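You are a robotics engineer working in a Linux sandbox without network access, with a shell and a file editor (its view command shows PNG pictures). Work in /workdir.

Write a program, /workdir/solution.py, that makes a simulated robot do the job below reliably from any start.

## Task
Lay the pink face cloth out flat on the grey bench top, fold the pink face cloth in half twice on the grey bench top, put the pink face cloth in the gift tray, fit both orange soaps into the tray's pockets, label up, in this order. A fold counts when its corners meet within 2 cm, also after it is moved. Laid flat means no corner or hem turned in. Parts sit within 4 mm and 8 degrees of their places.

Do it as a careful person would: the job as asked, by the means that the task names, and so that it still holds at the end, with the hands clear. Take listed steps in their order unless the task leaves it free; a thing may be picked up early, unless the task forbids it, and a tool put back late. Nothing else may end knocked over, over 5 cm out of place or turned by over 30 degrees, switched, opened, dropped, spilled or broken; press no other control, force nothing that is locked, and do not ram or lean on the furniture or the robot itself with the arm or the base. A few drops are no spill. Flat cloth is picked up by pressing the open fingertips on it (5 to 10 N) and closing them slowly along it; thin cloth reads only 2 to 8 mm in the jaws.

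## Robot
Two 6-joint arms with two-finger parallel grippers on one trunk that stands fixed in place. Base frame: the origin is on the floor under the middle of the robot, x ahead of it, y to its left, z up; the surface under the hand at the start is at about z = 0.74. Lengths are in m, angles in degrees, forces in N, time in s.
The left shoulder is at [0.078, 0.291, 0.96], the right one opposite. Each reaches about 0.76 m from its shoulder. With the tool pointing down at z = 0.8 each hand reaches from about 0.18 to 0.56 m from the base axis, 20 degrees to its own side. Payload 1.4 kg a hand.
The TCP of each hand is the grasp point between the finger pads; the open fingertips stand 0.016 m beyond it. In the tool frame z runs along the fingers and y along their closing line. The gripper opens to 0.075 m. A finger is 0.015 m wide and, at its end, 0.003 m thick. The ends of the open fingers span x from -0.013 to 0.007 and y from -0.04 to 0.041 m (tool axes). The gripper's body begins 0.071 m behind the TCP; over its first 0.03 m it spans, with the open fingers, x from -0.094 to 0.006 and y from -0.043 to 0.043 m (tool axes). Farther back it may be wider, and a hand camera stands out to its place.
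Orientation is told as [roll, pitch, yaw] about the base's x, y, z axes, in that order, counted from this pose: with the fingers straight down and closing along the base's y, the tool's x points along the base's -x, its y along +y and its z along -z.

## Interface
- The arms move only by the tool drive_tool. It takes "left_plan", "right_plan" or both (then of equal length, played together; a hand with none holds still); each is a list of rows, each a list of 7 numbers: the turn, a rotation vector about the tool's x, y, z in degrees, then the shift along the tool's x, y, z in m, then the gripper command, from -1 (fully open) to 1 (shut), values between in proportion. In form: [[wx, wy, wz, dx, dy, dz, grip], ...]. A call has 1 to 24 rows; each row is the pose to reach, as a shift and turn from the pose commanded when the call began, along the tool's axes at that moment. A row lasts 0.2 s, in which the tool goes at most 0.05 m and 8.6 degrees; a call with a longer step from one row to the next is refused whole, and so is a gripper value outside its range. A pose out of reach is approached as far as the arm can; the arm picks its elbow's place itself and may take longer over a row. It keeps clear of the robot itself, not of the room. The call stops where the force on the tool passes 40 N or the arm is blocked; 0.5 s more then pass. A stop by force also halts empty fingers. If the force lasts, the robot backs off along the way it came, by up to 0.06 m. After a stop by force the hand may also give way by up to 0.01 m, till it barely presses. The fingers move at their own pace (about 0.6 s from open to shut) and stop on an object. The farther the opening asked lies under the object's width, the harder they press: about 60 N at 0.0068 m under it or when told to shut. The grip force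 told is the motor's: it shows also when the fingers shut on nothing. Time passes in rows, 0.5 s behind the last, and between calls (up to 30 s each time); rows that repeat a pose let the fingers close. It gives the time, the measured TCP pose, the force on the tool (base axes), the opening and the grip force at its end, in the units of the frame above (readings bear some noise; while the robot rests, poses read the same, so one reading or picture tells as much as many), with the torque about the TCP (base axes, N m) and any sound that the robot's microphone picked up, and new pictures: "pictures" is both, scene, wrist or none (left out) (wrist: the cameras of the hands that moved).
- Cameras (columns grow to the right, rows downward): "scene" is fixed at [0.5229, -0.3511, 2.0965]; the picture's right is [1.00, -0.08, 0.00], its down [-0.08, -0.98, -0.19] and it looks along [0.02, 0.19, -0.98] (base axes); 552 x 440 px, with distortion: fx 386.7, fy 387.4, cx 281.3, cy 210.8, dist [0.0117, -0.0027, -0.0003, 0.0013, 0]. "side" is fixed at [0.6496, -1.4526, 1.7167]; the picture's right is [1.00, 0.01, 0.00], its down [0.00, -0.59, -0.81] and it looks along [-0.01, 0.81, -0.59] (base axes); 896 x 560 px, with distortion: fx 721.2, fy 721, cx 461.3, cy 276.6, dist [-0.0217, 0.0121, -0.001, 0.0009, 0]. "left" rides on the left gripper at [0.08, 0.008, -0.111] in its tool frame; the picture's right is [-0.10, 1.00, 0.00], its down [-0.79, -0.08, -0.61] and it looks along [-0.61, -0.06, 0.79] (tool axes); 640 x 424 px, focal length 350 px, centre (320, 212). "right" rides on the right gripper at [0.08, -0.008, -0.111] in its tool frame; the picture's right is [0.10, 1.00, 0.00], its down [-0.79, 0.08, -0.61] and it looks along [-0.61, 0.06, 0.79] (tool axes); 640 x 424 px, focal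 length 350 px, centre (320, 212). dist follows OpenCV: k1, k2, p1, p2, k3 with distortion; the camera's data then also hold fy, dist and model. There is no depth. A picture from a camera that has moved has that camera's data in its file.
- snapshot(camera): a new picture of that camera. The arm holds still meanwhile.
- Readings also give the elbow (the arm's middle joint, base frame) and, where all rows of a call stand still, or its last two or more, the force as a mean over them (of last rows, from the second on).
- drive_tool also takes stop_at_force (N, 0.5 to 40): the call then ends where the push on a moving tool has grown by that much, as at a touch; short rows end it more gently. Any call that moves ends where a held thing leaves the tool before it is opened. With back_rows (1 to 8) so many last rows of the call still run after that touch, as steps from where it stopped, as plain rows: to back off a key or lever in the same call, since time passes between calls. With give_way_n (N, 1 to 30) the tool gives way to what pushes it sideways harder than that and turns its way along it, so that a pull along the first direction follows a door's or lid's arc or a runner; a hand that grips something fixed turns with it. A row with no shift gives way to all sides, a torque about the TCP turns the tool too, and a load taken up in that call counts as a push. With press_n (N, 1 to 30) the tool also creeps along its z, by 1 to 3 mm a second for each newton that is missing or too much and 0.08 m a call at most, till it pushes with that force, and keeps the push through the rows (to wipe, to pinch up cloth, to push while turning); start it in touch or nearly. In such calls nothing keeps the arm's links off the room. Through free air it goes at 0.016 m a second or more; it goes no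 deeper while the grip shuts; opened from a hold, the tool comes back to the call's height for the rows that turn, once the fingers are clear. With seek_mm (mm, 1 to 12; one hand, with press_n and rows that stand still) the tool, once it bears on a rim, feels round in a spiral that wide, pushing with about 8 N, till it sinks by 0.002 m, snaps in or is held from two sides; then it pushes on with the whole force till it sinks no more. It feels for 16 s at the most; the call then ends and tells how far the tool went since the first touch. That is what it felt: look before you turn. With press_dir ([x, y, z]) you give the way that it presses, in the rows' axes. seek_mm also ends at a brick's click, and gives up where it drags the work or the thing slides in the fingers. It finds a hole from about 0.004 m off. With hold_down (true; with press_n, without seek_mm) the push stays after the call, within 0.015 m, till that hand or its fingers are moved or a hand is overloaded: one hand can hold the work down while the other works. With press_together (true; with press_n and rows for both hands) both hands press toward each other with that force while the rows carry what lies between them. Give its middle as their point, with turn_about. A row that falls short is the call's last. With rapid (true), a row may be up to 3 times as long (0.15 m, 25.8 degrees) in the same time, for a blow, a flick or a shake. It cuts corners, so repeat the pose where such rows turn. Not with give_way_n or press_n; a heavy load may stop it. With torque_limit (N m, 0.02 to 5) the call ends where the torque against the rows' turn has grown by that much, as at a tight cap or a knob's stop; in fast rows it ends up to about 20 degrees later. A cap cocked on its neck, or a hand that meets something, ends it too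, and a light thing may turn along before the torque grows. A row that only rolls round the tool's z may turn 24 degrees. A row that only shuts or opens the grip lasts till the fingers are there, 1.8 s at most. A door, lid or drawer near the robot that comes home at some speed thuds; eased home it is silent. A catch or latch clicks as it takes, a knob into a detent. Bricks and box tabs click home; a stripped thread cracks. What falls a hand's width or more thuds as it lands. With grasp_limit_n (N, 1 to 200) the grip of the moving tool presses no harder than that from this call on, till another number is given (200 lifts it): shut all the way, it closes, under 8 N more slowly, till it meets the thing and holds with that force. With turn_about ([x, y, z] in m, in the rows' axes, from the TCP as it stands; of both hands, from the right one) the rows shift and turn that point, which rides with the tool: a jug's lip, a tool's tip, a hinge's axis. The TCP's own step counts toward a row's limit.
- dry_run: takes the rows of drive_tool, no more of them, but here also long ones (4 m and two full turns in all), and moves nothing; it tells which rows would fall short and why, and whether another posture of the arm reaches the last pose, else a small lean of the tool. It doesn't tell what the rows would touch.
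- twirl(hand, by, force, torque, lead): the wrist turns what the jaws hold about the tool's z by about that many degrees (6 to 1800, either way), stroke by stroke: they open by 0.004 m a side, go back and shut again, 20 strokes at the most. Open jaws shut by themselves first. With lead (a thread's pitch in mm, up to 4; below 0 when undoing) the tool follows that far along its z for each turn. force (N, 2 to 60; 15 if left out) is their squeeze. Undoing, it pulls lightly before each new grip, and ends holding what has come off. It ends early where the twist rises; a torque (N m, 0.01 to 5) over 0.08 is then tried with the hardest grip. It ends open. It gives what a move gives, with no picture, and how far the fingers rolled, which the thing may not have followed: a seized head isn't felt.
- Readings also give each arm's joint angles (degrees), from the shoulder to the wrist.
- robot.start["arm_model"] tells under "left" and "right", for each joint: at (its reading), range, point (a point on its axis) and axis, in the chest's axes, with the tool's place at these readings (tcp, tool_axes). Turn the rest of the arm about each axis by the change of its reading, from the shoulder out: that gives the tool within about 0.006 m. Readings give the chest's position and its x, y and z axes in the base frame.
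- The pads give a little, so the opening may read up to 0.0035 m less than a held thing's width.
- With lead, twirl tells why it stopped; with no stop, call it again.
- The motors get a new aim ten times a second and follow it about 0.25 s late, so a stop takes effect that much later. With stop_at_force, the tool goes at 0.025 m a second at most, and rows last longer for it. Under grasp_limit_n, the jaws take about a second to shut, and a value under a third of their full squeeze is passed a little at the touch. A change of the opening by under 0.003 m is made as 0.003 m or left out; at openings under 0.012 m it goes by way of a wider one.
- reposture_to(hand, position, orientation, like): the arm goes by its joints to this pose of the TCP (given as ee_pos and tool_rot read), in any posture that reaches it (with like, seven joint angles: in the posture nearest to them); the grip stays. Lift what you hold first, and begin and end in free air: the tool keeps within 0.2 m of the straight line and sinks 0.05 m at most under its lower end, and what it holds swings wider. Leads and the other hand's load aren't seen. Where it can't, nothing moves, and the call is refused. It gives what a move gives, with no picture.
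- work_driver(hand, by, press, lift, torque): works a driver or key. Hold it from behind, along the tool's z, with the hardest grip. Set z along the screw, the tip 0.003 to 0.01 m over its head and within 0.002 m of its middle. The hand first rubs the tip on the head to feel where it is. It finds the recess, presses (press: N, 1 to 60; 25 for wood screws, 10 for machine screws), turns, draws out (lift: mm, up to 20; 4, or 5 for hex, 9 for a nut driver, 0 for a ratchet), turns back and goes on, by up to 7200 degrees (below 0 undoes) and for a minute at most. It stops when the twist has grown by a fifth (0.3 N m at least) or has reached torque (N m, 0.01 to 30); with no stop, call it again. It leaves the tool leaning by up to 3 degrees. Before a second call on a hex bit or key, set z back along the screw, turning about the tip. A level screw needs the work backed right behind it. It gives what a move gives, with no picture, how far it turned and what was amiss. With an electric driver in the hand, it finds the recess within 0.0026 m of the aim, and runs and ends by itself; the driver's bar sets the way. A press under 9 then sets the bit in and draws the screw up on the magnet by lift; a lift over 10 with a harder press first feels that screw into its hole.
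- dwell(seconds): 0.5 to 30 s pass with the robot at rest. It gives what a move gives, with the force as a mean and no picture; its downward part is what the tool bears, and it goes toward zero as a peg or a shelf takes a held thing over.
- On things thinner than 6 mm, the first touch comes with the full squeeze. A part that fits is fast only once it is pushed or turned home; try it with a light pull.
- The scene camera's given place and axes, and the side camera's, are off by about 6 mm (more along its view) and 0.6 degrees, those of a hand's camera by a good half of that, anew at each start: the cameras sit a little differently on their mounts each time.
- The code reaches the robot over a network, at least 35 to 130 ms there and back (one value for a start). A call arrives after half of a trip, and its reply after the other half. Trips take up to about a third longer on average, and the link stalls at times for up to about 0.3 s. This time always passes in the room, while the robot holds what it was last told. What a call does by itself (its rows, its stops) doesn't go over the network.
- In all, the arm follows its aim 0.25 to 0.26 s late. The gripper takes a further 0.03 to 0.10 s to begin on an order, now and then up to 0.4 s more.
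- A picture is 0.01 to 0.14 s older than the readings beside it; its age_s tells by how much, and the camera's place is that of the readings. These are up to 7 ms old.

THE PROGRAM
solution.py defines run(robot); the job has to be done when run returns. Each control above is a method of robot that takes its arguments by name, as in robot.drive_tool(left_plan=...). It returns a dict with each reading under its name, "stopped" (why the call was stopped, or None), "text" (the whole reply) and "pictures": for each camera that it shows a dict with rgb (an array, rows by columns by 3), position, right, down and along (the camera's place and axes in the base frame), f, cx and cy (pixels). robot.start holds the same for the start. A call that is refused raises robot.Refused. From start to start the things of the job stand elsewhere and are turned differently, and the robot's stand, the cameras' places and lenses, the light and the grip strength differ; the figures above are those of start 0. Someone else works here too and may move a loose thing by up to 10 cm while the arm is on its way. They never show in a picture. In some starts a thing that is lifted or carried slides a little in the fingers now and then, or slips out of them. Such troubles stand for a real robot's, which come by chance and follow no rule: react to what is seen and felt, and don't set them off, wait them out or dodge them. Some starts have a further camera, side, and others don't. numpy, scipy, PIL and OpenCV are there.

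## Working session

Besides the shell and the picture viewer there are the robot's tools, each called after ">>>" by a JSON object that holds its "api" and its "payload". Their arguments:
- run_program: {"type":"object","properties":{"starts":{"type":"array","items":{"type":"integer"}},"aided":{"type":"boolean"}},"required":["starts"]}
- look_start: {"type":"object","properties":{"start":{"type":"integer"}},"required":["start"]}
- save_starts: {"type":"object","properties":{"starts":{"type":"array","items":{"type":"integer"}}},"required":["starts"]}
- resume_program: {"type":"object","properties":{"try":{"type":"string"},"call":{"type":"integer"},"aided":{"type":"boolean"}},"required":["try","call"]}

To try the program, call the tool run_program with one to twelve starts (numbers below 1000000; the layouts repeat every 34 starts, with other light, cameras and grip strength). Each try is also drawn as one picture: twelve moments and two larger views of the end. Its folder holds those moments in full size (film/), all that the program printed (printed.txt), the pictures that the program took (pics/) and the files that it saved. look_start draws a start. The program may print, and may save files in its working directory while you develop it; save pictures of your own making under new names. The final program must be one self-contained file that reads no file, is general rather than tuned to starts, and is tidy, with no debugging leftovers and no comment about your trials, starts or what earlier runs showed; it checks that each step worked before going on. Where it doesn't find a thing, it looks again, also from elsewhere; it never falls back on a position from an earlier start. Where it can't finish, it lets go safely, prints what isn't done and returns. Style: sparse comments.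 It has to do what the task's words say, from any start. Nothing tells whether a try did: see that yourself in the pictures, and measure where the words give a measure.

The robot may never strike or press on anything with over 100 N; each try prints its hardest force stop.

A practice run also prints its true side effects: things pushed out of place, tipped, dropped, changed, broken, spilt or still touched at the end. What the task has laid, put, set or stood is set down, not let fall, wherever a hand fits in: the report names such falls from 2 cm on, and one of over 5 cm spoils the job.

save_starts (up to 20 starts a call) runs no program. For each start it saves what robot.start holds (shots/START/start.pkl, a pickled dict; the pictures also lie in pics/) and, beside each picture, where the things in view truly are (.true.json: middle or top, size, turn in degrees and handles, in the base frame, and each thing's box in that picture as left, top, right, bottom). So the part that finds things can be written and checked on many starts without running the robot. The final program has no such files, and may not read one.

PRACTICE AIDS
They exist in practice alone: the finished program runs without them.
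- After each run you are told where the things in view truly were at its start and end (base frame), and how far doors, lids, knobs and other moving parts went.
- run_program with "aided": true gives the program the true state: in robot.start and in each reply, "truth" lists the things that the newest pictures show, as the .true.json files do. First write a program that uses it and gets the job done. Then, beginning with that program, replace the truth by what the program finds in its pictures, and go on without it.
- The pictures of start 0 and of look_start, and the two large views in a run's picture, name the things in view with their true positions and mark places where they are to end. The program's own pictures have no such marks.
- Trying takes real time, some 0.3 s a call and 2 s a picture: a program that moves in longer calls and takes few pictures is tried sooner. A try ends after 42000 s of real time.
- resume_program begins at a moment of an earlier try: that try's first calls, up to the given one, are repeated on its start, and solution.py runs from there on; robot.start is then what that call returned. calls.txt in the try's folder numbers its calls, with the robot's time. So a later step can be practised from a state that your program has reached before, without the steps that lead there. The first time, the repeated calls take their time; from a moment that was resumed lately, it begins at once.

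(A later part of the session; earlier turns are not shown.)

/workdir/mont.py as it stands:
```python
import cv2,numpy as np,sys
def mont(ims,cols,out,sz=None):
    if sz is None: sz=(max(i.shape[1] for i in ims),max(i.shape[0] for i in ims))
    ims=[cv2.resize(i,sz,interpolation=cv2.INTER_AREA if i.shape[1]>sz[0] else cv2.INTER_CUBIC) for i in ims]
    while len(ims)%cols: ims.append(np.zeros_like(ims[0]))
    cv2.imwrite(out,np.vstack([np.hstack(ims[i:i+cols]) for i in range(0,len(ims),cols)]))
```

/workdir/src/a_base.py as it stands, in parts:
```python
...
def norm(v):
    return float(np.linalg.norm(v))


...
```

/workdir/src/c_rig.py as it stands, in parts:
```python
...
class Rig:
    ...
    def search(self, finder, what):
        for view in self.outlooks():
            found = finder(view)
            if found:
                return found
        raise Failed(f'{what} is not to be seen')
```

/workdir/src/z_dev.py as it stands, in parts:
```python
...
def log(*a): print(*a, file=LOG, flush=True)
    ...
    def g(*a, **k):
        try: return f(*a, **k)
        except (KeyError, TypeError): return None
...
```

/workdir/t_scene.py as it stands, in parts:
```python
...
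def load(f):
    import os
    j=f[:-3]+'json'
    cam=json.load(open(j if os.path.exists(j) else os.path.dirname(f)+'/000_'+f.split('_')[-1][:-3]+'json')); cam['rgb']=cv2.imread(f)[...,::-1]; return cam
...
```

View /workdir/v/m0.png

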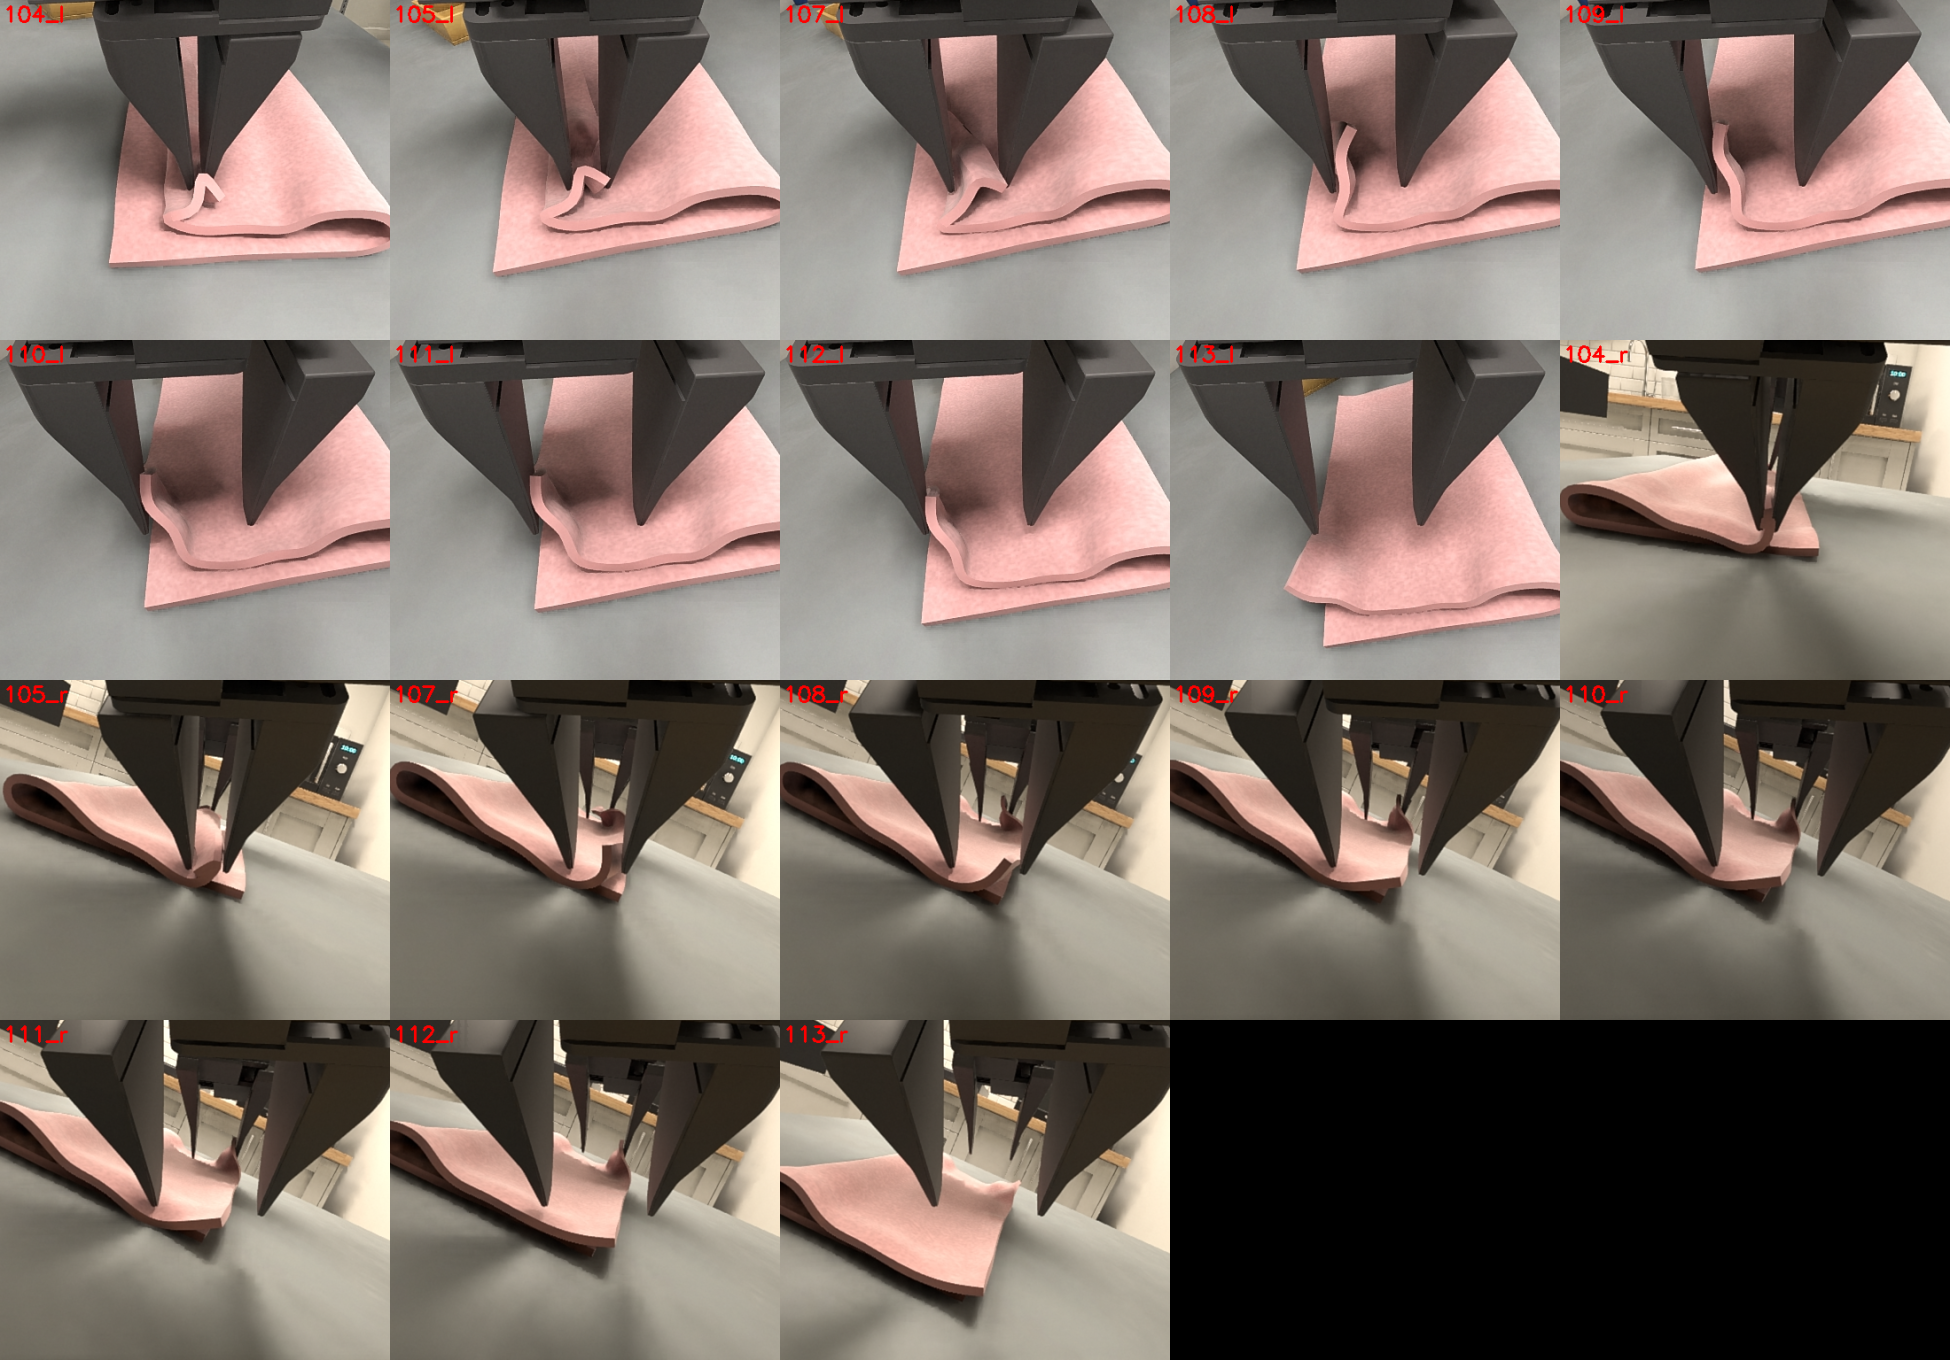

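```bash
cd /workdir && cat > r3.py <<'E'
import re,glob,sys,numpy as np
n=lambda s:[np.array(eval(x),float) for x in re.findall(r'\[[^\[\]]*\]',s)]
rows=[]
for d in sorted(sum([glob.glob(f'runs/{r}_start*') for r in sys.argv[1:]],[])):
    L=open(d+'/log.txt').read().split('\n')
    for i,l in enumerate(L):
        if l.startswith('ST fold1') and 'B-A' in l:
            j=max(k for k in range(i) if L[k].startswith('FOLD1'))
            seg=L[j:i+1]
            tr=[n(s) for s in seg if s.startswith('TR lay')]
            if len(tr)<3: continue
            f=n(l); g={}
            for s in seg:
                if s.startswith('BITE'):
                    w=s.split()
                    if 'gauged' in s: g={'l':float(w[3]),'r':float(w[8])}
                    else: g[w[1][0]]=float(w[2])
            W={s.split()[2]:float(re.search(r'w=([\d.]+)',s).group(1))*1000 for s in seg if s.strip().startswith('carry') and float(re.search(r'w=([\d.]+)',s).group(1))<0.01}
            fl={s.split()[1]:float(s.split('level=')[1])-1.5 for s in seg if s.strip().startswith('gauge')}
            top=[int(s.split('top')[1]) for s in seg if s.startswith('TR lay')]
            r=lambda a:np.round(a).astype(int).tolist()
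            o=f'{d[5:]:12s} GAP {f[1][0]:3.0f} {f[0][0]:3.0f} mean {(f[0][0]+f[1][0])/2:5.1f} v {(f[0][1]+f[1][1])/2:5.1f}'
            row=[(f[0][0]+f[1][0])/2]
            for h,k in (('l',0),('r',4)):
                t=tr[-1]; c=t[k+1]-t[k+2]; 
                o+=f' | g{g[h]:.0f} w{W[h]:.1f} c{r(c[::2])} c2{r((tr[1][k+1]-t[k+2])[::2])} tip{r((t[k]-t[k+2])[0])},{r(t[k][2]-fl[h])} bmv{r(t[k+2][0]-tr[0][k+2][0])} bz{t[k+2][2]:.0f} ds{r([tr[1][k+3][0]-tr[0][k+3][0],t[k+3][0]-tr[1][k+3][0]])}'
            rows.append((row[0],o.replace(', ',',')))
for _,o in sorted(rows): print(o)
E
python3 r3.py 039 040 041
```

```text
041_start5   GAP -25 -12 mean -18.5 v  -7.0 | g29 w2.3 c[-55,38] c2[-86,67] tip-62,40 bmv0 bz3 ds[5,4] | g29 w3.6 c[-43,48] c2[-76,75] tip-43,42 bmv2 bz3 ds[3,2]
041_start4   GAP -14 -10 mean -12.0 v  -6.0 | g23 w4.0 c[-51,46] c2[-80,75] tip-51,38 bmv0 bz3 ds[0,0] | g28 w3.5 c[-48,47] c2[-77,81] tip-50,37 bmv0 bz3 ds[5,3]
041_start19  GAP  -5 -12 mean  -8.5 v -14.5 | g22 w3.6 c[-44,50] c2[-79,72] tip-43,42 bmv0 bz3 ds[0,2] | g32 w2.7 c[-45,50] c2[-78,78] tip-47,40 bmv2 bz3 ds[3,3]
039_start22  GAP  -8  -8 mean  -8.0 v  -6.0 | g26 w3.0 c[-49,45] c2[-62,78] tip-49,34 bmv0 bz3 ds[-4,-2] | g25 w3.2 c[-42,38] c2[-73,58] tip-42,35 bmv0 bz5 ds[2,2]
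040_start17  GAP  -5  -9 mean  -7.0 v  -8.5 | g38 w3.8 c[-63,38] c2[-89,67] tip-53,39 bmv0 bz3 ds[-1,-1] | g32 w4.9 c[-63,30] c2[-81,65] tip-57,34 bmv0 bz3 ds[-1,-2]
041_start12  GAP   0 -14 mean  -7.0 v -11.5 | g24 w3.9 c[-51,35] c2[-78,66] tip-52,39 bmv0 bz3 ds[0,1] | g26 w3.7 c[-37,42] c2[-69,70] tip-45,41 bmv0 bz3 ds[3,2]
040_start6   GAP  -7  -6 mean  -6.5 v  -5.0 | g32 w5.0 c[-56,41] c2[-87,66] tip-59,40 bmv0 bz3 ds[2,3] | g33 w4.7 c[-59,37] c2[-88,67] tip-51,40 bmv0 bz3 ds[1,-1]
039_start3   GAP   1 -11 mean  -5.0 v  -8.5 | g36 w3.8 c[-54,37] c2[-70,68] tip-51,38 bmv1 bz5 ds[-6,-3] | g25 w2.1 c[-32,36] c2[-52,65] tip-42,39 bmv0 bz3 ds[-3,1]
041_start22  GAP  -3  -7 mean  -5.0 v -11.5 | g24 w4.6 c[-40,49] c2[-67,74] tip-41,40 bmv0 bz5 ds[-4,0] | g28 w3.4 c[-40,42] c2[-70,70] tip-38,41 bmv0 bz4 ds[3,1]
040_start21  GAP   1  -5 mean  -2.0 v -10.5 | g32 w4.0 c[-59,37] c2[-85,63] tip-51,42 bmv0 bz5 ds[-1,1] | g27 w4.0 c[-46,40] c2[-78,69] tip-47,41 bmv0 bz3 ds[5,3]
041_start10  GAP   1  -5 mean  -2.0 v -12.0 | g28 w4.0 c[-56,42] c2[-85,69] tip-46,40 bmv0 bz3 ds[0,-1] | g31 w3.5 c[-38,47] c2[-70,75] tip-37,40 bmv0 bz3 ds[2,1]
040_start14  GAP   8  -7 mean   0.5 v -12.5 | g24 w6.4 c[-47,40] c2[-79,67] tip-38,40 bmv0 bz3 ds[-1,-2] | g29 w4.6 c[-48,35] c2[-74,67] tip-38,40 bmv0 bz3 ds[-1,-1]
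039_start2   GAP  10  -8 mean   1.0 v -15.0 | g31 w4.6 c[-50,29] c2[-73,56] tip-42,40 bmv0 bz9 ds[-6,-3] | g33 w4.6 c[-55,38] c2[-86,66] tip-44,41 bmv0 bz3 ds[0,-1]
041_start29  GAP  -2   4 mean   1.0 v  -8.5 | g30 w4.0 c[-60,40] c2[-88,66] tip-56,41 bmv1 bz3 ds[2,2] | g31 w3.7 c[-39,40] c2[-64,67] tip-33,41 bmv0 bz3 ds[-2,-2]
040_start13  GAP  14 -11 mean   1.5 v -21.5 | g22 w2.5 c[-38,49] c2[-58,83] tip-39,37 bmv0 bz3 ds[1,-1] | g30 w4.5 c[-52,39] c2[-82,69] tip-47,41 bmv0 bz3 ds[2,2]
040_start16  GAP   3   0 mean   1.5 v -12.0 | g25 w3.1 c[-44,39] c2[-75,65] tip-42,40 bmv0 bz4 ds[2,3] | g28 w3.6 c[-44,36] c2[-69,68] tip-41,38 bmv0 bz3 ds[-2,0]
039_start12  GAP  12  -6 mean   3.0 v -12.5 | g24 w4.6 c[-44,40] c2[-71,67] tip-43,40 bmv0 bz3 ds[1,0] | g31 w3.7 c[-58,34] c2[-83,70] tip-56,37 bmv0 bz4 ds[4,1]
040_start11  GAP   3   3 mean   3.0 v  -8.0 | g26 w4.2 c[-52,42] c2[-79,67] tip-44,41 bmv0 bz3 ds[0,1] | g31 w4.5 c[-45,37] c2[-74,66] tip-37,41 bmv0 bz3 ds[-4,-1]
040_start0   GAP   8   2 mean   5.0 v  -5.5 | g31 w4.8 c[-52,40] c2[-72,72] tip-54,40 bmv0 bz3 ds[1,1] | g30 w4.5 c[-50,36] c2[-76,69] tip-42,40 bmv0 bz3 ds[0,0]
041_start26  GAP   2   9 mean   5.5 v  -5.0 | g30 w3.3 c[-48,42] c2[-77,69] tip-43,41 bmv0 bz3 ds[0,0] | g28 w3.3 c[-40,33] c2[-60,62] tip-25,40 bmv0 bz9 ds[-11,-3]
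041_start2   GAP  14   3 mean   8.5 v  -9.5 | g24 w3.8 c[-47,40] c2[-74,64] tip-35,43 bmv0 bz9 ds[-6,-1] | g30 w4.6 c[-50,37] c2[-78,66] tip-38,40 bmv0 bz3 ds[0,0]
041_start9   GAP  16   6 mean  11.0 v -13.0 | g26 w4.5 c[-51,43] c2[-74,73] tip-39,40 bmv0 bz3 ds[-6,-2] | g31 w3.8 c[-44,33] c2[-73,64] tip-42,38 bmv0 bz3 ds[4,3]
040_start7   GAP  21   4 mean  12.5 v  -9.0 | g26 w4.0 c[-49,43] c2[-74,71] tip-44,40 bmv0 bz3 ds[-2,-1] | g21 w3.6 c[-33,50] c2[-61,79] tip-31,40 bmv0 bz3 ds[0,0]
040_start20  GAP  29  10 mean  19.5 v -11.0 | g26 w4.2 c[-52,34] c2[-78,64] tip-46,39 bmv4 bz5 ds[-1,-1] | g32 w3.6 c[-32,42] c2[-61,73] tip-28,44 bmv-1 bz3 ds[-2,-5]
040_start23  GAP  20  19 mean  19.5 v   3.5 | g25 w4.3 c[-46,42] c2[-74,73] tip-41,40 bmv0 bz3 ds[-6,-1] | g17 w3.5 c[-12,35] c2[-35,64] tip-15,36 bmv0 bz3 ds[-6,-2]
```

```bash
cd /workdir && cat > r4.py <<'E'
import re,glob,sys,numpy as np
n=lambda s:[np.array(eval(x),float) for x in re.findall(r'\[[^\[\]]*\]',s)]
rows=[]; X=[]
for d in sorted(sum([glob.glob(f'runs/{r}_start*') for r in sys.argv[1:]],[])):
    L=open(d+'/log.txt').read().split('\n')
    for i,l in enumerate(L):
        if l.startswith('ST fold1') and 'B-A' in l:
            j=max(k for k in range(i) if L[k].startswith('FOLD1'))
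            seg=L[j:i+1]
            tr=[n(s) for s in seg if s.startswith('TR lay')]
            if len(tr)<3: continue
            f=n(l); g={}
            oc0=np.array(eval([s for s in L[:j] if s.startswith('LOOK')][-1].split('oc=')[1]))[:,:2]*1000
            k=np.argsort(oc0[:,0]); u=oc0[k[2:]].mean(0)-oc0[k[:2]].mean(0); u/=np.linalg.norm(u); v=np.array([-u[1],u[0]])
            q=oc0@np.array([u,v]).T; far=q[k[2:]]; far=far[np.argsort(-far[:,1])]
            for s in seg:
                if s.startswith('BITE'):
                    w=s.split()
                    if 'gauged' in s: g={'l':float(w[3]),'r':float(w[8])}
                    else: g[w[1][0]]=float(w[2])
            W={s.split()[2]:float(re.search(r'w=([\d.]+)',s).group(1))*1000 for s in seg if s.strip().startswith('carry') and float(re.search(r'w=([\d.]+)',s).group(1))<0.01}
            s0={}
            for s in seg:
                if s.strip().startswith('sight') and 'None' not in s:
                    s0.setdefault(s.split()[1][0],[]).append([np.array(list(map(float,x.split()))) for x in re.findall(r'\[([^\]]*)\]',s)])
            o=f'{d[5:]:12s} GAP {f[1][0]:3.0f} {f[0][0]:3.0f} mean {(f[0][0]+f[1][0])/2:5.1f} v {(f[0][1]+f[1][1])/2:5.1f}'
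            row=[(f[0][0]+f[1][0])/2,(f[0][1]+f[1][1])/2]
            for h,k,fr in (('l',0,far[0]),('r',4,far[1])):
                t=tr[-1]; slide=fr[0]-tr[0][k+2][0]; seen=(s0[h][-1][0]+s0[h][-1][1]-s0[h][-3][1])@u
                o+=f' | g{g[h]:.0f} w{W[h]:.1f} slide {slide:.0f} seen {seen:.0f} sum {slide+seen:.0f}'
                row+=[g[h],W[h],slide,seen]
            rows.append((row[0],o.replace(', ',','))); X.append(row+[int(d[5:8])])
for _,o in sorted(rows): print(o)
np.save('v/r4.npy',X)
E
python3 r4.py 039 040 041; grep -n "travel\|top\b\|topx\|slide" src/x26.py src/x27.py | head
```

```text
041_start5   GAP -25 -12 mean -18.5 v  -7.0 | g29 w2.3 slide 113 seen -5 sum 107 | g29 w3.6 slide 109 seen 8 sum 117
041_start4   GAP -14 -10 mean -12.0 v  -6.0 | g23 w4.0 slide 126 seen -13 sum 113 | g28 w3.5 slide 113 seen 1 sum 114
041_start19  GAP  -5 -12 mean  -8.5 v -14.5 | g22 w3.6 slide 125 seen -7 sum 118 | g32 w2.7 slide 101 seen 16 sum 117
039_start22  GAP  -8  -8 mean  -8.0 v  -6.0 | g26 w3.0 slide 105 seen 8 sum 113 | g25 w3.2 slide 94 seen 15 sum 108
040_start17  GAP  -5  -9 mean  -7.0 v  -8.5 | g38 w3.8 slide 120 seen 2 sum 121 | g32 w4.9 slide 105 seen 21 sum 126
041_start12  GAP   0 -14 mean  -7.0 v -11.5 | g24 w3.9 slide 113 seen -8 sum 106 | g26 w3.7 slide 99 seen 13 sum 112
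040_start6   GAP  -7  -6 mean  -6.5 v  -5.0 | g32 w5.0 slide 138 seen -17 sum 120 | g33 w4.7 slide 119 seen 13 sum 132
039_start3   GAP   1 -11 mean  -5.0 v  -8.5 | g36 w3.8 slide 120 seen -1 sum 119 | g25 w2.1 slide 83 seen 31 sum 114
041_start22  GAP  -3  -7 mean  -5.0 v -11.5 | g24 w4.6 slide 101 seen 13 sum 114 | g28 w3.4 slide 114 seen 1 sum 116
040_start21  GAP   1  -5 mean  -2.0 v -10.5 | g32 w4.0 slide 117 seen -3 sum 114 | g27 w4.0 slide 126 seen -9 sum 117
041_start10  GAP   1  -5 mean  -2.0 v -12.0 | g28 w4.0 slide 122 seen -4 sum 118 | g31 w3.5 slide 124 seen -8 sum 116
040_start14  GAP   8  -7 mean   0.5 v -12.5 | g24 w6.4 slide 121 seen -7 sum 114 | g29 w4.6 slide 114 seen -3 sum 111
039_start2   GAP  10  -8 mean   1.0 v -15.0 | g31 w4.6 slide 125 seen 4 sum 129 | g33 w4.6 slide 127 seen 7 sum 134
041_start29  GAP  -2   4 mean   1.0 v  -8.5 | g30 w4.0 slide 129 seen -16 sum 113 | g31 w3.7 slide 116 seen 3 sum 119
040_start13  GAP  14 -11 mean   1.5 v -21.5 | g22 w2.5 slide 119 seen -6 sum 113 | g30 w4.5 slide 117 seen -4 sum 114
040_start16  GAP   3   0 mean   1.5 v -12.0 | g25 w3.1 slide 114 seen -1 sum 113 | g28 w3.6 slide 110 seen 3 sum 113
039_start12  GAP  12  -6 mean   3.0 v -12.5 | g24 w4.6 slide 120 seen -18 sum 102 | g31 w3.7 slide 106 seen 7 sum 113
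040_start11  GAP   3   3 mean   3.0 v  -8.0 | g26 w4.2 slide 112 seen -6 sum 106 | g31 w4.5 slide 108 seen 8 sum 116
040_start0   GAP   8   2 mean   5.0 v  -5.5 | g31 w4.8 slide 124 seen -11 sum 113 | g30 w4.5 slide 111 seen 2 sum 113
041_start26  GAP   2   9 mean   5.5 v  -5.0 | g30 w3.3 slide 118 seen -4 sum 114 | g28 w3.3 slide 104 seen 20 sum 124
041_start2   GAP  14   3 mean   8.5 v  -9.5 | g24 w3.8 slide 119 seen 5 sum 124 | g30 w4.6 slide 114 seen 5 sum 119
041_start9   GAP  16   6 mean  11.0 v -13.0 | g26 w4.5 slide 108 seen 5 sum 113 | g31 w3.8 slide 113 seen -1 sum 112
040_start7   GAP  21   4 mean  12.5 v  -9.0 | g26 w4.0 slide 113 seen 3 sum 116 | g21 w3.6 slide 106 seen 2 sum 108
040_start20  GAP  29  10 mean  19.5 v -11.0 | g26 w4.2 slide 116 seen 2 sum 118 | g32 w3.6 slide 105 seen 12 sum 117
040_start23  GAP  20  19 mean  19.5 v   3.5 | g25 w4.3 slide 124 seen -9 sum 115 | g17 w3.5 slide 82 seen 23 sum 104
src/x26.py:39:                {hand: rz(math.radians(bearing(trail) - bearing(u))) @ spot.stop(0, 0)[3]})
src/x26.py:41:    rig.travel({hand: self.paths(*down(self.tray, [(0.02, 0.1)]))[hand][0][:2]}, 0.06, hold=1, pictures='wrist')
src/x26.py:50:                       {hand: spot.stop(0, 0)[3]}, pictures='wrist') and not dev_gaps('up', u, v)
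src/x26.py:53:            for stop in VAR['down']:
src/x26.py:54:                self.carry(*down(tray, [stop]), 0.014, pictures='wrist'); dev_gaps('down', *VAR['uv'])
src/x27.py:7:                if g and job.rig.travel({h:(g[0]+0.04*UP,g[1])},SPAN,then={h:[(*g,None)]},hold=1,pictures='wrist'):
src/x27.py:12:    V=dict(travel=[0.1,0.115][i%2],end3=[0.012,0.02][i//2%2],attempts=8); VAR.update(V); log('VAR',V)
src/x27.py:32:    T=[dict(gap=0.03,travel=0.108),dict(gap=0.012,butt=0.027,travel=0.108),dict(gap=-0.012,travel=0.082)][i%3]; VAR.update(T); log('VAR',T)
src/x27.py:45:    try: job.slide('right',q,q.mean(0),v,q.mean(0)+move,wrap(bearing(w)-bearing(u)),0.005)
```

```bash
cd /workdir && grep -n "def present" -B2 -A100 v/e_cloth_040.py | cut -c1-170; sed -n 28,56p src/x27.py
```

```text
562-        return min(options, key=lambda o: o[0])[1:]
563-
564:    def present(self, outline, inward):
565-        """Turn the packet's spine, from which `inward` points, toward the right hand."""
566-        to, way = self.berth()
567-        for _ in range(3):
568-            quad, inward, side = self.frame_of(outline, inward)
569-            spin = wrap(bearing(way) - bearing(inward))
570-            log('PRESENT', quad.mean(0), to, round(spin)); dev_state('present', inward, side)  #DEV
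571-            if (abs(spin) < 20 and norm(to - quad.mean(0)) < 0.04
572-                    and self.stow_plan(quad[0] + VAR['d3'] * inward - VAR['s3'] * side, inward)):
573-                break
574-            if self.slide('left', quad, quad.mean(0), side, to, spin):
575-                inward = heading(bearing(inward) + spin)
576-            outline = self.look()
577-        return outline, inward
578-
579-    def stow(self, outline, inward, stay=False):
580-        """Lift the packet by its spine till the layers hang free, and lay it down again; returns its new way."""
581-        log('STOW', 'bench' * stay)  #DEV
582-        rig, hand, bite = self.rig, 'right', VAR['d3']
583-        quad, u, v = self.frame_of(outline, inward)
584-        edge = quad[0] - VAR['s3'] * v
585-        plan = self.stow_plan(edge + bite * u, u)
586-        if not plan:
587-            raise Failed('the folded cloth is out of reach')
588-        _, R, turn = plan
589-        log('  plan', round(plan[0]), turn, round(wrap(yaw_of(R) - bearing(u))), round(pitch_of(R)))  #DEV
590-        spot, tray = Spot(edge + bite * u, edge, R, u, VAR['step3'], 0.065), self.tray
591-
592-        def pin(tray):
593-            rest = (quad[2:].mean(0) - spot.at) @ u, (quad.mean(0) - spot.at) @ v
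594-            end, trail = (spot.at, u) if stay else self.landing(tray, turn, rest, VAR['gap'])
595-            found = Spot(end, None, rz(math.radians(bearing(trail) - bearing(u))) @ R, trail, spot.step)
596-            found.trim = spot.trim
597-            return found
598-
599-        def down(end, *stops):
600-            level = self.floor[hand] + 0.005 * (not stay)
601-            return {hand: [(end.at + x * end.inward, level + z, None, end.stop(0, 0)[3]) for x, z in stops]}
602-
603-        seen = None
604-        if not stay:
605-            end = pin(tray)
606-            rig.travel({hand: self.paths({hand: [(end.at + 0.02 * end.inward, 0.1, None, end.R)]})[hand][0][:2]},
607-                       0.06, hold=1, pictures='wrist')
608-            shift = np.r_[self.shift[hand], 0]
609-            seen = sight_tray(rig.hand_view(hand), (tray[0] + shift, tray[1]))
610-            log('  tray', None if seen is None else (seen[0] - tray[0] - shift) * 1000); DBG.clear()  #DEV
611-        trail = u
612-        if self.pinch(quad, {hand: spot}, bite + 0.026, 4, True, push=VAR['push3']) and rig.width(hand) > 0.0072:
613-            end, far = pin(tray if seen is None else (seen[0] - np.r_[self.shift[hand], 0], seen[1])), VAR['travel']
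614-            rig.stay([hand], pictures='wrist'); dev_state('held', u, v); VAR['uv'] = end.inward, left_of(end.inward)  #DEV
615-            if (self.carry({hand: [(spot.at + x * u, z) for x, z in ((0.005, 0.05), (0.03, 0.11), (0.05, 0.18))]},
616-                           {hand: spot.stop(0, 0)[3]})
617-                    and self.carry(down(end, (far, 0.175)), None, 0.025, hold=2, pictures='wrist')
618-                    and not dev_state('over', *VAR['uv'])  #DEV
619-                    and self.carry(down(end, (far, 0.13), (far - 0.022, 0.108), (0.5 * far, 0.075), (0.22 * far, 0.045),
620-                                        (0.005, 0.022), (0, VAR['end3'])), None, 0.012, hold=1, pictures='wrist')):
621-                dev_state('down', *VAR['uv'])  #DEV
622-                trail = end.inward
623-                if VAR['butt'] and not stay:
624-                    end.at = end.at + VAR['butt'] * trail
625-                    self.carry(down(end, (0, VAR['end3'])), None, 0.008, hold=1, pictures='wrist')
626-                    dev_state('down', *VAR['uv'])  #DEV
627-                self.unroll({hand: end}, VAR['low3'] + 0.005 * (not stay), bite + 0.01, push=1.5)
628-        self.let_go([hand], 0.05)
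629-        return trail
630-
631-    def shake_out(self, outline, hand, corner, inward, level, push):
632-        """Pinch the top layer of the folded cloth near its open corner, and lift it till the rest falls open."""
633-        log('SHAKE', hand, level, push)  #DEV
634-        at = corner + 0.04 * inward
635-        options = grasps(hand, at + self.shift[hand], across(inward), 60)
636-        if options:
637-            spot = Spot(at, corner, options[0][1])
638-            if self.pinch(outline.points, {hand: spot}, 0.04, 4, push=push, level=level):
639-                def stop(x, y, z):
640-                    xy = self.place(x, y)
641-                    return xy, z, None, tool(bearing(xy - base_of(hand)[:2]))
642-
643-                if self.carry({hand: [(at, 0.06), (at + 0.06 * inward, 0.2), (at + 0.06 * inward, 0.3)]}, {hand: spot.R}, 0.03):
644-                    self.carry({hand: [stop(0.2, -0.03, 0.34)]}, None, 0.04, hold=2)
645-                    dev_side(self.rig)  #DEV
646-                    self.carry({hand: [stop(0.22, -0.02, 0.27), stop(0.1, -0.07, 0.14), stop(0.01, -0.11, 0.03), stop(0, -0.12, 0.01)]}, None, 0.04)
647-        self.let_go([hand])
648-
649-    def overhang(self, outline):
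650-        """How far the cloth reaches beyond the tray's bed."""
651-        local = (outline.points - points_of(self.tray, BED)[:2]) @ self.tray[1][:2, :2]
652-        return abs(local).max() - HALF_BED
    view(job,'packL',q[3],-v,(28,36,45),['left']); rig.park(['left'])
    if NOW[0]<350:
        job.stow(o,inward,True); o=job.look(); q,u,v=job.frame_of(o,inward); dev_state('stow',u,v)
        view(job,'packL',q[3],-v,(28,36,45),['left']); rig.park(['left'])
    T=[dict(gap=0.03,travel=0.108),dict(gap=0.012,butt=0.027,travel=0.108),dict(gap=-0.012,travel=0.082)][i%3]; VAR.update(T); log('VAR',T)
    for _ in range(2):
        o,inward=job.present(o,inward)
        w=job.stow(o,inward); o=job.look(); dev_state('stow',w,left_of(w))
        log('off centre',np.array([w,left_of(w)])@(o.centre-points_of(job.tray,BED)[:2]),'area',round(o.area/CLOTH**2,3),'overhang',round(job.overhang(o),3))
        if job.overhang(o)<0.06: break
    else: return
    q,u,v=job.frame_of(o,w); side=left_of(w)
    view(job,'tray',q[3],-side,(52,62),['right','left']); rig.park()
    if NOW[0]>540: return
    rel=o.points-points_of(job.tray,BED)[:2]
    move=(HALF_BED+[0.012,0.006,0.006][i%3]-np.percentile(rel@w,93))*w+(HALF_BED+0.012-np.percentile(rel@side,93))*side
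    log('CORNER',move.round(3),job.tray[0].round(3))
    try: job.slide('right',q,q.mean(0),v,q.mean(0)+move,wrap(bearing(w)-bearing(u)),0.005)
    except Failed as e: log('NOTE',e)
    o=job.look(); dev_state('square',w,side); log('  tray now',job.tray[0].round(3))
    q,u,v=job.frame_of(o,w)
    if NOW[0]>520: return
    lv,push=[(0.014,0),(0.009,0),(0.004,4)][i//4]
    job.shake_out(o,'right',q[3],unit(-u-v),job.floor['right']+0.005+lv,push); VAR['pairs']=None
    for _ in range(3):
        o=job.look()
        if NOW[0]>520 or o.is_flat() or job.overhang(o)<0.06: return
        move,*d=next(job.moves(o)); move(o,*d)
    job.look()
```

```bash
cd /workdir && for d in runs/040_start*; do echo == $d; grep -h "^ST \(fold2\|stow\|held\|over\|down\|pres\|slide\)\|^STOW\|^VAR.*gap\|^SLIDE\|^PRES\|^BED" $d/log.txt | sed 's/, /,/g; s/ A \[[^]]*\]//' | cut -c1-110; done | head -130
```

```text
== runs/040_start0
ST fold2 B[2,-5] C[5,-7] D[-4,8] max=17 z [3,8,19,25] top 46 t=177
PRESENT [0.397 0.103] [0.39  0.041] 121
ST present B[5,2] C[7,5] D[-8,-4] max=17 z [3,8,19,25] top 46 t=190
PRESENT [0.399 0.041] [0.39  0.041] 3
ST present B[5,3] C[6,9] D[-12,2] max=19 z [3,8,19,26] top 42 t=214
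STOW bench
ST held B[4,4] C[5,8] D[-12,0] max=18 z [3,8,19,25] top 43 t=243
ST over B[23,14] C[35,16] D[43,23] max=49 z [46,46,48,83] top 185 t=248
ST down B[31,17] C[42,15] D[11,20] max=45 z [2,5,17,33] top 41 t=252
ST stow B[32,15] C[40,12] D[9,20] max=41 z [2,7,20,33] top 41 t=262
VAR {'gap': 0.03,'travel': 0.108}
PRESENT [0.406 0.049] [0.39  0.041] -3
ST present B[32,15] C[40,12] D[9,20] max=41 z [2,7,20,33] top 41 t=272
STOW 
ST held B[27,17] C[31,14] D[-1,21] max=34 z [2,10,23,30] top 40 t=292
ST over B[24,27] C[39,22] D[36,37] max=51 z [63,62,62,114] top 202 t=298
ST down B[23,17] C[34,13] D[-3,28] max=40 z [7,18,27,37] top 50 t=303
ST stow B[22,16] C[34,11] D[-2,29] max=40 z [7,18,27,36] top 41 t=310
== runs/040_start1
== runs/040_start11
ST fold2 B[3,-7] C[16,-11] D[8,2] max=19 z [3,8,15,28] top 39 t=143
PRESENT [0.414 0.076] [0.43 0.04] 117
ST present B[7,2] C[12,15] D[-1,8] max=19 z [3,8,15,28] top 39 t=156
PRESENT [0.422 0.039] [0.43 0.04] 6
ST present B[8,3] C[12,18] D[-2,12] max=22 z [3,8,14,26] top 38 t=178
STOW bench
ST held B[8,2] C[13,17] D[-2,13] max=21 z [3,8,14,28] top 38 t=215
ST over B[18,21] C[32,26] D[42,34] max=54 z [54,66,64,98] top 193 t=219
ST down B[19,25] C[28,30] D[2,39] max=41 z [2,5,17,24] top 39 t=224
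ST stow B[18,26] C[27,30] D[2,39] max=41 z [2,6,17,24] top 39 t=234
VAR {'gap': 0.012,'butt': 0.027,'travel': 0.108}
PRESENT [0.43 0.05] [0.39 0.04] 7
ST present B[18,26] C[27,30] D[2,39] max=41 z [2,6,17,24] top 39 t=245
PRESENT [0.395 0.038] [0.39 0.04] -1
ST present B[17,26] C[26,31] D[1,40] max=40 z [2,6,17,25] top 38 t=264
STOW 
ST held B[15,27] C[24,33] D[-2,41] max=41 z [2,6,17,24] top 39 t=285
ST over B[20,23] C[37,21] D[38,33] max=50 z [60,72,68,102] top 201 t=292
ST down B[19,21] C[38,26] D[6,39] max=46 z [7,12,15,32] top 44 t=297
ST down B[25,21] C[43,24] D[20,38] max=50 z [7,9,9,30] top 45 t=298
ST stow B[25,21] C[43,24] D[20,38] max=50 z [7,10,9,31] top 45 t=306
== runs/040_start13
ST fold2 B-A[-11,-17] C-D[16,-19] z [3,13,8,3] D [453,307] top 24 t=204
ST fold2 B-A[-11,-17] C-D[14,-15] z [3,13,10,3] D [453,313] top 23 t=226
ST fold2 B[-11,-16] C[13,-3] D[6,7] max=29 z [3,5,11,21] top 42 t=267
PRESENT [0.395 0.128] [0.39  0.049] 115
ST present B[15,-13] C[4,13] D[-6,7] max=29 z [3,5,11,21] top 42 t=280
PRESENT [0.389 0.053] [0.39  0.049] 4
ST present B[14,-12] C[5,14] D[-7,13] max=32 z [3,5,11,20] top 40 t=304
STOW bench
ST held B[15,-10] C[4,15] D[-7,12] max=31 z [3,5,10,19] top 40 t=336
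ST over B[20,6] C[29,14] D[38,14] max=40 z [47,59,71,89] top 190 t=340
ST down B[18,10] C[8,14] D[-5,14] max=23 z [2,17,27,29] top 41 t=345
ST stow B[16,5] C[8,9] D[-5,11] max=22 z [2,17,27,29] top 40 t=354
VAR {'gap': -0.012,'travel': 0.082}
PRESENT [0.391 0.054] [0.39  0.049] -2
ST present B[16,5] C[8,9] D[-5,11] max=22 z [2,17,27,29] top 40 t=365
STOW 
ST held B[4,-3] C[-3,2] D[-18,2] max=22 z [3,11,20,24] top 41 t=386
ST over B[19,18] C[36,10] D[41,13] max=43 z [58,74,85,111] top 204 t=392
ST down B[26,15] C[33,5] D[16,11] max=34 z [7,18,25,36] top 51 t=397
ST stow B[26,14] C[33,5] D[17,9] max=33 z [7,18,25,36] top 50 t=405
== runs/040_start14
ST fold2 B[-8,-10] C[12,-13] D[6,-3] max=19 z [3,7,9,27] top 40 t=148
PRESENT [0.4   0.077] [0.39 0.04] 125
ST present B[10,-8] C[12,11] D[3,6] max=19 z [3,7,9,27] top 40 t=160
PRESENT [0.395 0.038] [0.39 0.04] 6
ST present B[11,-7] C[13,12] D[1,9] max=19 z [3,7,9,24] top 37 t=183
STOW bench
ST held B[10,-7] C[12,12] D[0,9] max=18 z [3,8,9,24] top 38 t=212
ST over B[21,14] C[33,18] D[43,20] max=48 z [57,68,71,94] top 197 t=217
ST down B[14,3] C[21,10] D[4,13] max=23 z [3,5,13,23] top 52 t=222
ST stow B[13,2] C[19,10] D[4,13] max=21 z [3,5,13,24] top 46 t=231
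VAR {'gap': 0.03,'travel': 0.108}
PRESENT [0.394 0.037] [0.39 0.04] -4
ST present B[13,2] C[19,10] D[4,13] max=21 z [3,5,13,24] top 46 t=242
STOW 
ST held B[13,5] C[17,13] D[-1,13] max=20 z [3,6,14,24] top 41 t=264
ST over B[14,13] C[25,14] D[29,22] max=36 z [68,75,75,103] top 205 t=272
ST down B[13,23] C[21,26] D[-2,31] max=33 z [7,13,30,33] top 65 t=277
ST stow B[13,24] C[21,26] D[-1,30] max=33 z [7,13,30,34] top 56 t=284
== runs/040_start16
ST fold2 B-A[-1,-10] C-D[3,-9] z [3,11,12,3] D [456,271] top 23 t=141
ST fold2 B[-1,-10] C[-1,-12] D[-8,3] max=17 z [3,8,16,24] top 38 t=182
PRESENT [0.405 0.086] [0.39 0.04] 122
ST present B[10,-1] C[12,-1] D[-3,-8] max=17 z [3,8,16,24] top 38 t=196
PRESENT [0.394 0.046] [0.39 0.04] 3
ST present B[9,0] C[9,1] D[-7,-2] max=16 z [3,8,17,26] top 37 t=220
STOW bench
ST held B[9,0] C[9,1] D[-6,-2] max=16 z [3,8,16,26] top 39 t=251
ST over B[27,7] C[39,6] D[46,18] max=50 z [46,44,45,78] top 187 t=256
ST down B[16,-6] C[22,-10] D[-7,-1] max=31 z [3,3,14,26] top 44 t=261
ST stow B[15,-7] C[20,-10] D[-7,0] max=30 z [3,3,15,26] top 44 t=270
VAR {'gap': 0.012,'butt': 0.027,'travel': 0.108}
PRESENT [0.405 0.057] [0.39 0.04] 0
ST present B[15,-7] C[20,-10] D[-7,0] max=30 z [3,3,15,26] top 44 t=281
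STOW 
ST held B[15,-7] C[20,-10] D[-11,0] max=32 z [3,3,15,24] top 44 t=306
ST over B[22,16] C[44,17] D[44,28] max=52 z [61,64,68,107] top 201 t=315
ST down B[19,20] C[27,16] D[-3,24] max=31 z [7,20,34,37] top 55 t=319
ST down B[19,20] C[28,16] D[-3,25] max=33 z [7,19,34,35] top 55 t=321
ST stow B[19,20] C[28,16] D[-3,25] max=33 z [7,19,34,35] top 47 t=328
== runs/040_start17
ST fold2 B[-8,-7] C[5,-6] D[8,3] max=20 z [3,10,19,26] top 40 t=152
PRESENT [0.414 0.089] [0.39 0.04] 115
ST present B[7,-9] C[7,4] D[-3,9] max=20 z [3,10,19,26] top 40 t=166
PRESENT [0.391 0.045] [0.39 0.04] 3
ST present B[6,-9] C[6,6] D[-4,10] max=22 z [3,9,18,25] top 38 t=188
STOW bench
ST held B[7,-9] C[6,6] D[-7,11] max=23 z [3,9,18,23] top 38 t=217
ST over B[32,8] C[47,13] D[45,27] max=52 z [37,42,45,74] top 181 t=222
ST down B[12,-12] C[42,-5] D[16,8] max=42 z [3,3,9,21] top 49 t=227
ST stow B[36,-18] C[42,-11] D[19,6] max=43 z [3,3,11,19] top 43 t=236
VAR {'gap': -0.012,'travel': 0.082}
PRESENT [0.399 0.062] [0.39 0.04] -5
ST present B[36,-18] C[42,-11] D[19,6] max=43 z [3,3,11,19] top 43 t=246
STOW 
ST held B[37,-16] C[43,-9] D[20,7] max=44 z [3,3,10,18] top 42 t=268
ST over B[33,7] C[54,1] D[56,19] max=59 z [56,59,61,90] top 198 t=276
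ST down B[62,-5] C[71,-3] D[43,22] max=71 z [8,20,38,54] top 68 t=281
ST stow B[62,-6] C[68,-5] D[39,20] max=68 z [8,25,45,55] top 67 t=288
== runs/040_start20
ST fold2 B[7,-11] C[11,-9] D[-19,-6] max=31 z [3,9,18,33] top 40 t=160
PRESENT [0.41  0.102] [0.39 0.04] 125
ST present B[12,7] C[9,11] D[5,-20] max=31 z [3,9,18,33] top 40 t=172
PRESENT [0.388 0.041] [0.39 0.04] 4
ST present B[13,6] C[9,13] D[4,-16] max=28 z [3,9,15,30] top 37 t=195
STOW bench
ST held B[13,5] C[9,10] D[-2,-14] max=26 z [3,8,16,32] top 35 t=227
```

```bash
cd /workdir && python3 - <<'E'
import cv2,glob
from mont import mont
ims=[]
for n in ('104_left','107_left','109_left','110_left','113_left','108_right'):
    im=cv2.imread(f'runs/042_start9/pics/{n}.png')[::-1,::-1][150:400,190:540].copy(); ims.append(cv2.resize(im,None,fx=2,fy=2,interpolation=cv2.INTER_CUBIC))
mont(ims,3,'v/m0.png',(660,471))
E
python3 - <<'E'
import json,glob
f=sorted(glob.glob('/workdir/shots/0/pics/*scene*.true.json')+glob.glob('/workdir/shots/0/*.true.json'))
print(f[:1]); 
if f: print([t for t in json.load(open(f[0])) if 'cloth' in t['name']] if isinstance(json.load(open(f[0])),list) else open(f[0]).read()[:900])
E
```

```text
['/workdir/shots/0/pics/000_scene.true.json']
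{"time_s": 0.0, "things": [{"name": "pink face cloth", "centre": [0.621, 0.231, 0.757], "corners": [[0.518, 0.279, 0.751], [0.547, 0.137, 0.75], [0.745, 0.176, 0.755], [0.671, 0.289, 0.757]], "top_z": 0.791, "own_corners": [[0.614, 0.257, 0.742], [0.493, 0.218, 0.745], [0.547, 0.137, 0.75], [0.703, 0.164, 0.743]], "lies_open": 0.41, "box": [263, 108, 333, 154]}, {"name": "grey bench top", "top": [0.595, -0.13, 0.74], "size": [1.18, 0.78], "yaw": -90.0}, {"name": "gift tray", "top": [0.548, -0.199, 0.745], "size": [0.194, 0.194], "yaw": 151.0}, {"name": "wooden gift tray", "centre": [0.521, -0.184, 0.756], "size": [0.268, 0.206, 0.032], "yaw": 151.0, "tilt": 0, "foot_top_z": [0.74, 0.772], "box": [232, 199, 327, 285]}, {"name": "lemongrass guest soap", "centre": [0.28, -0.236, 0.754], "size": [0.052, 0.04, 0.02], "yaw": -98.0, "tilt": 0, "foot_top_z": [0.744, 0.764], "box": [204, 254, 218
```

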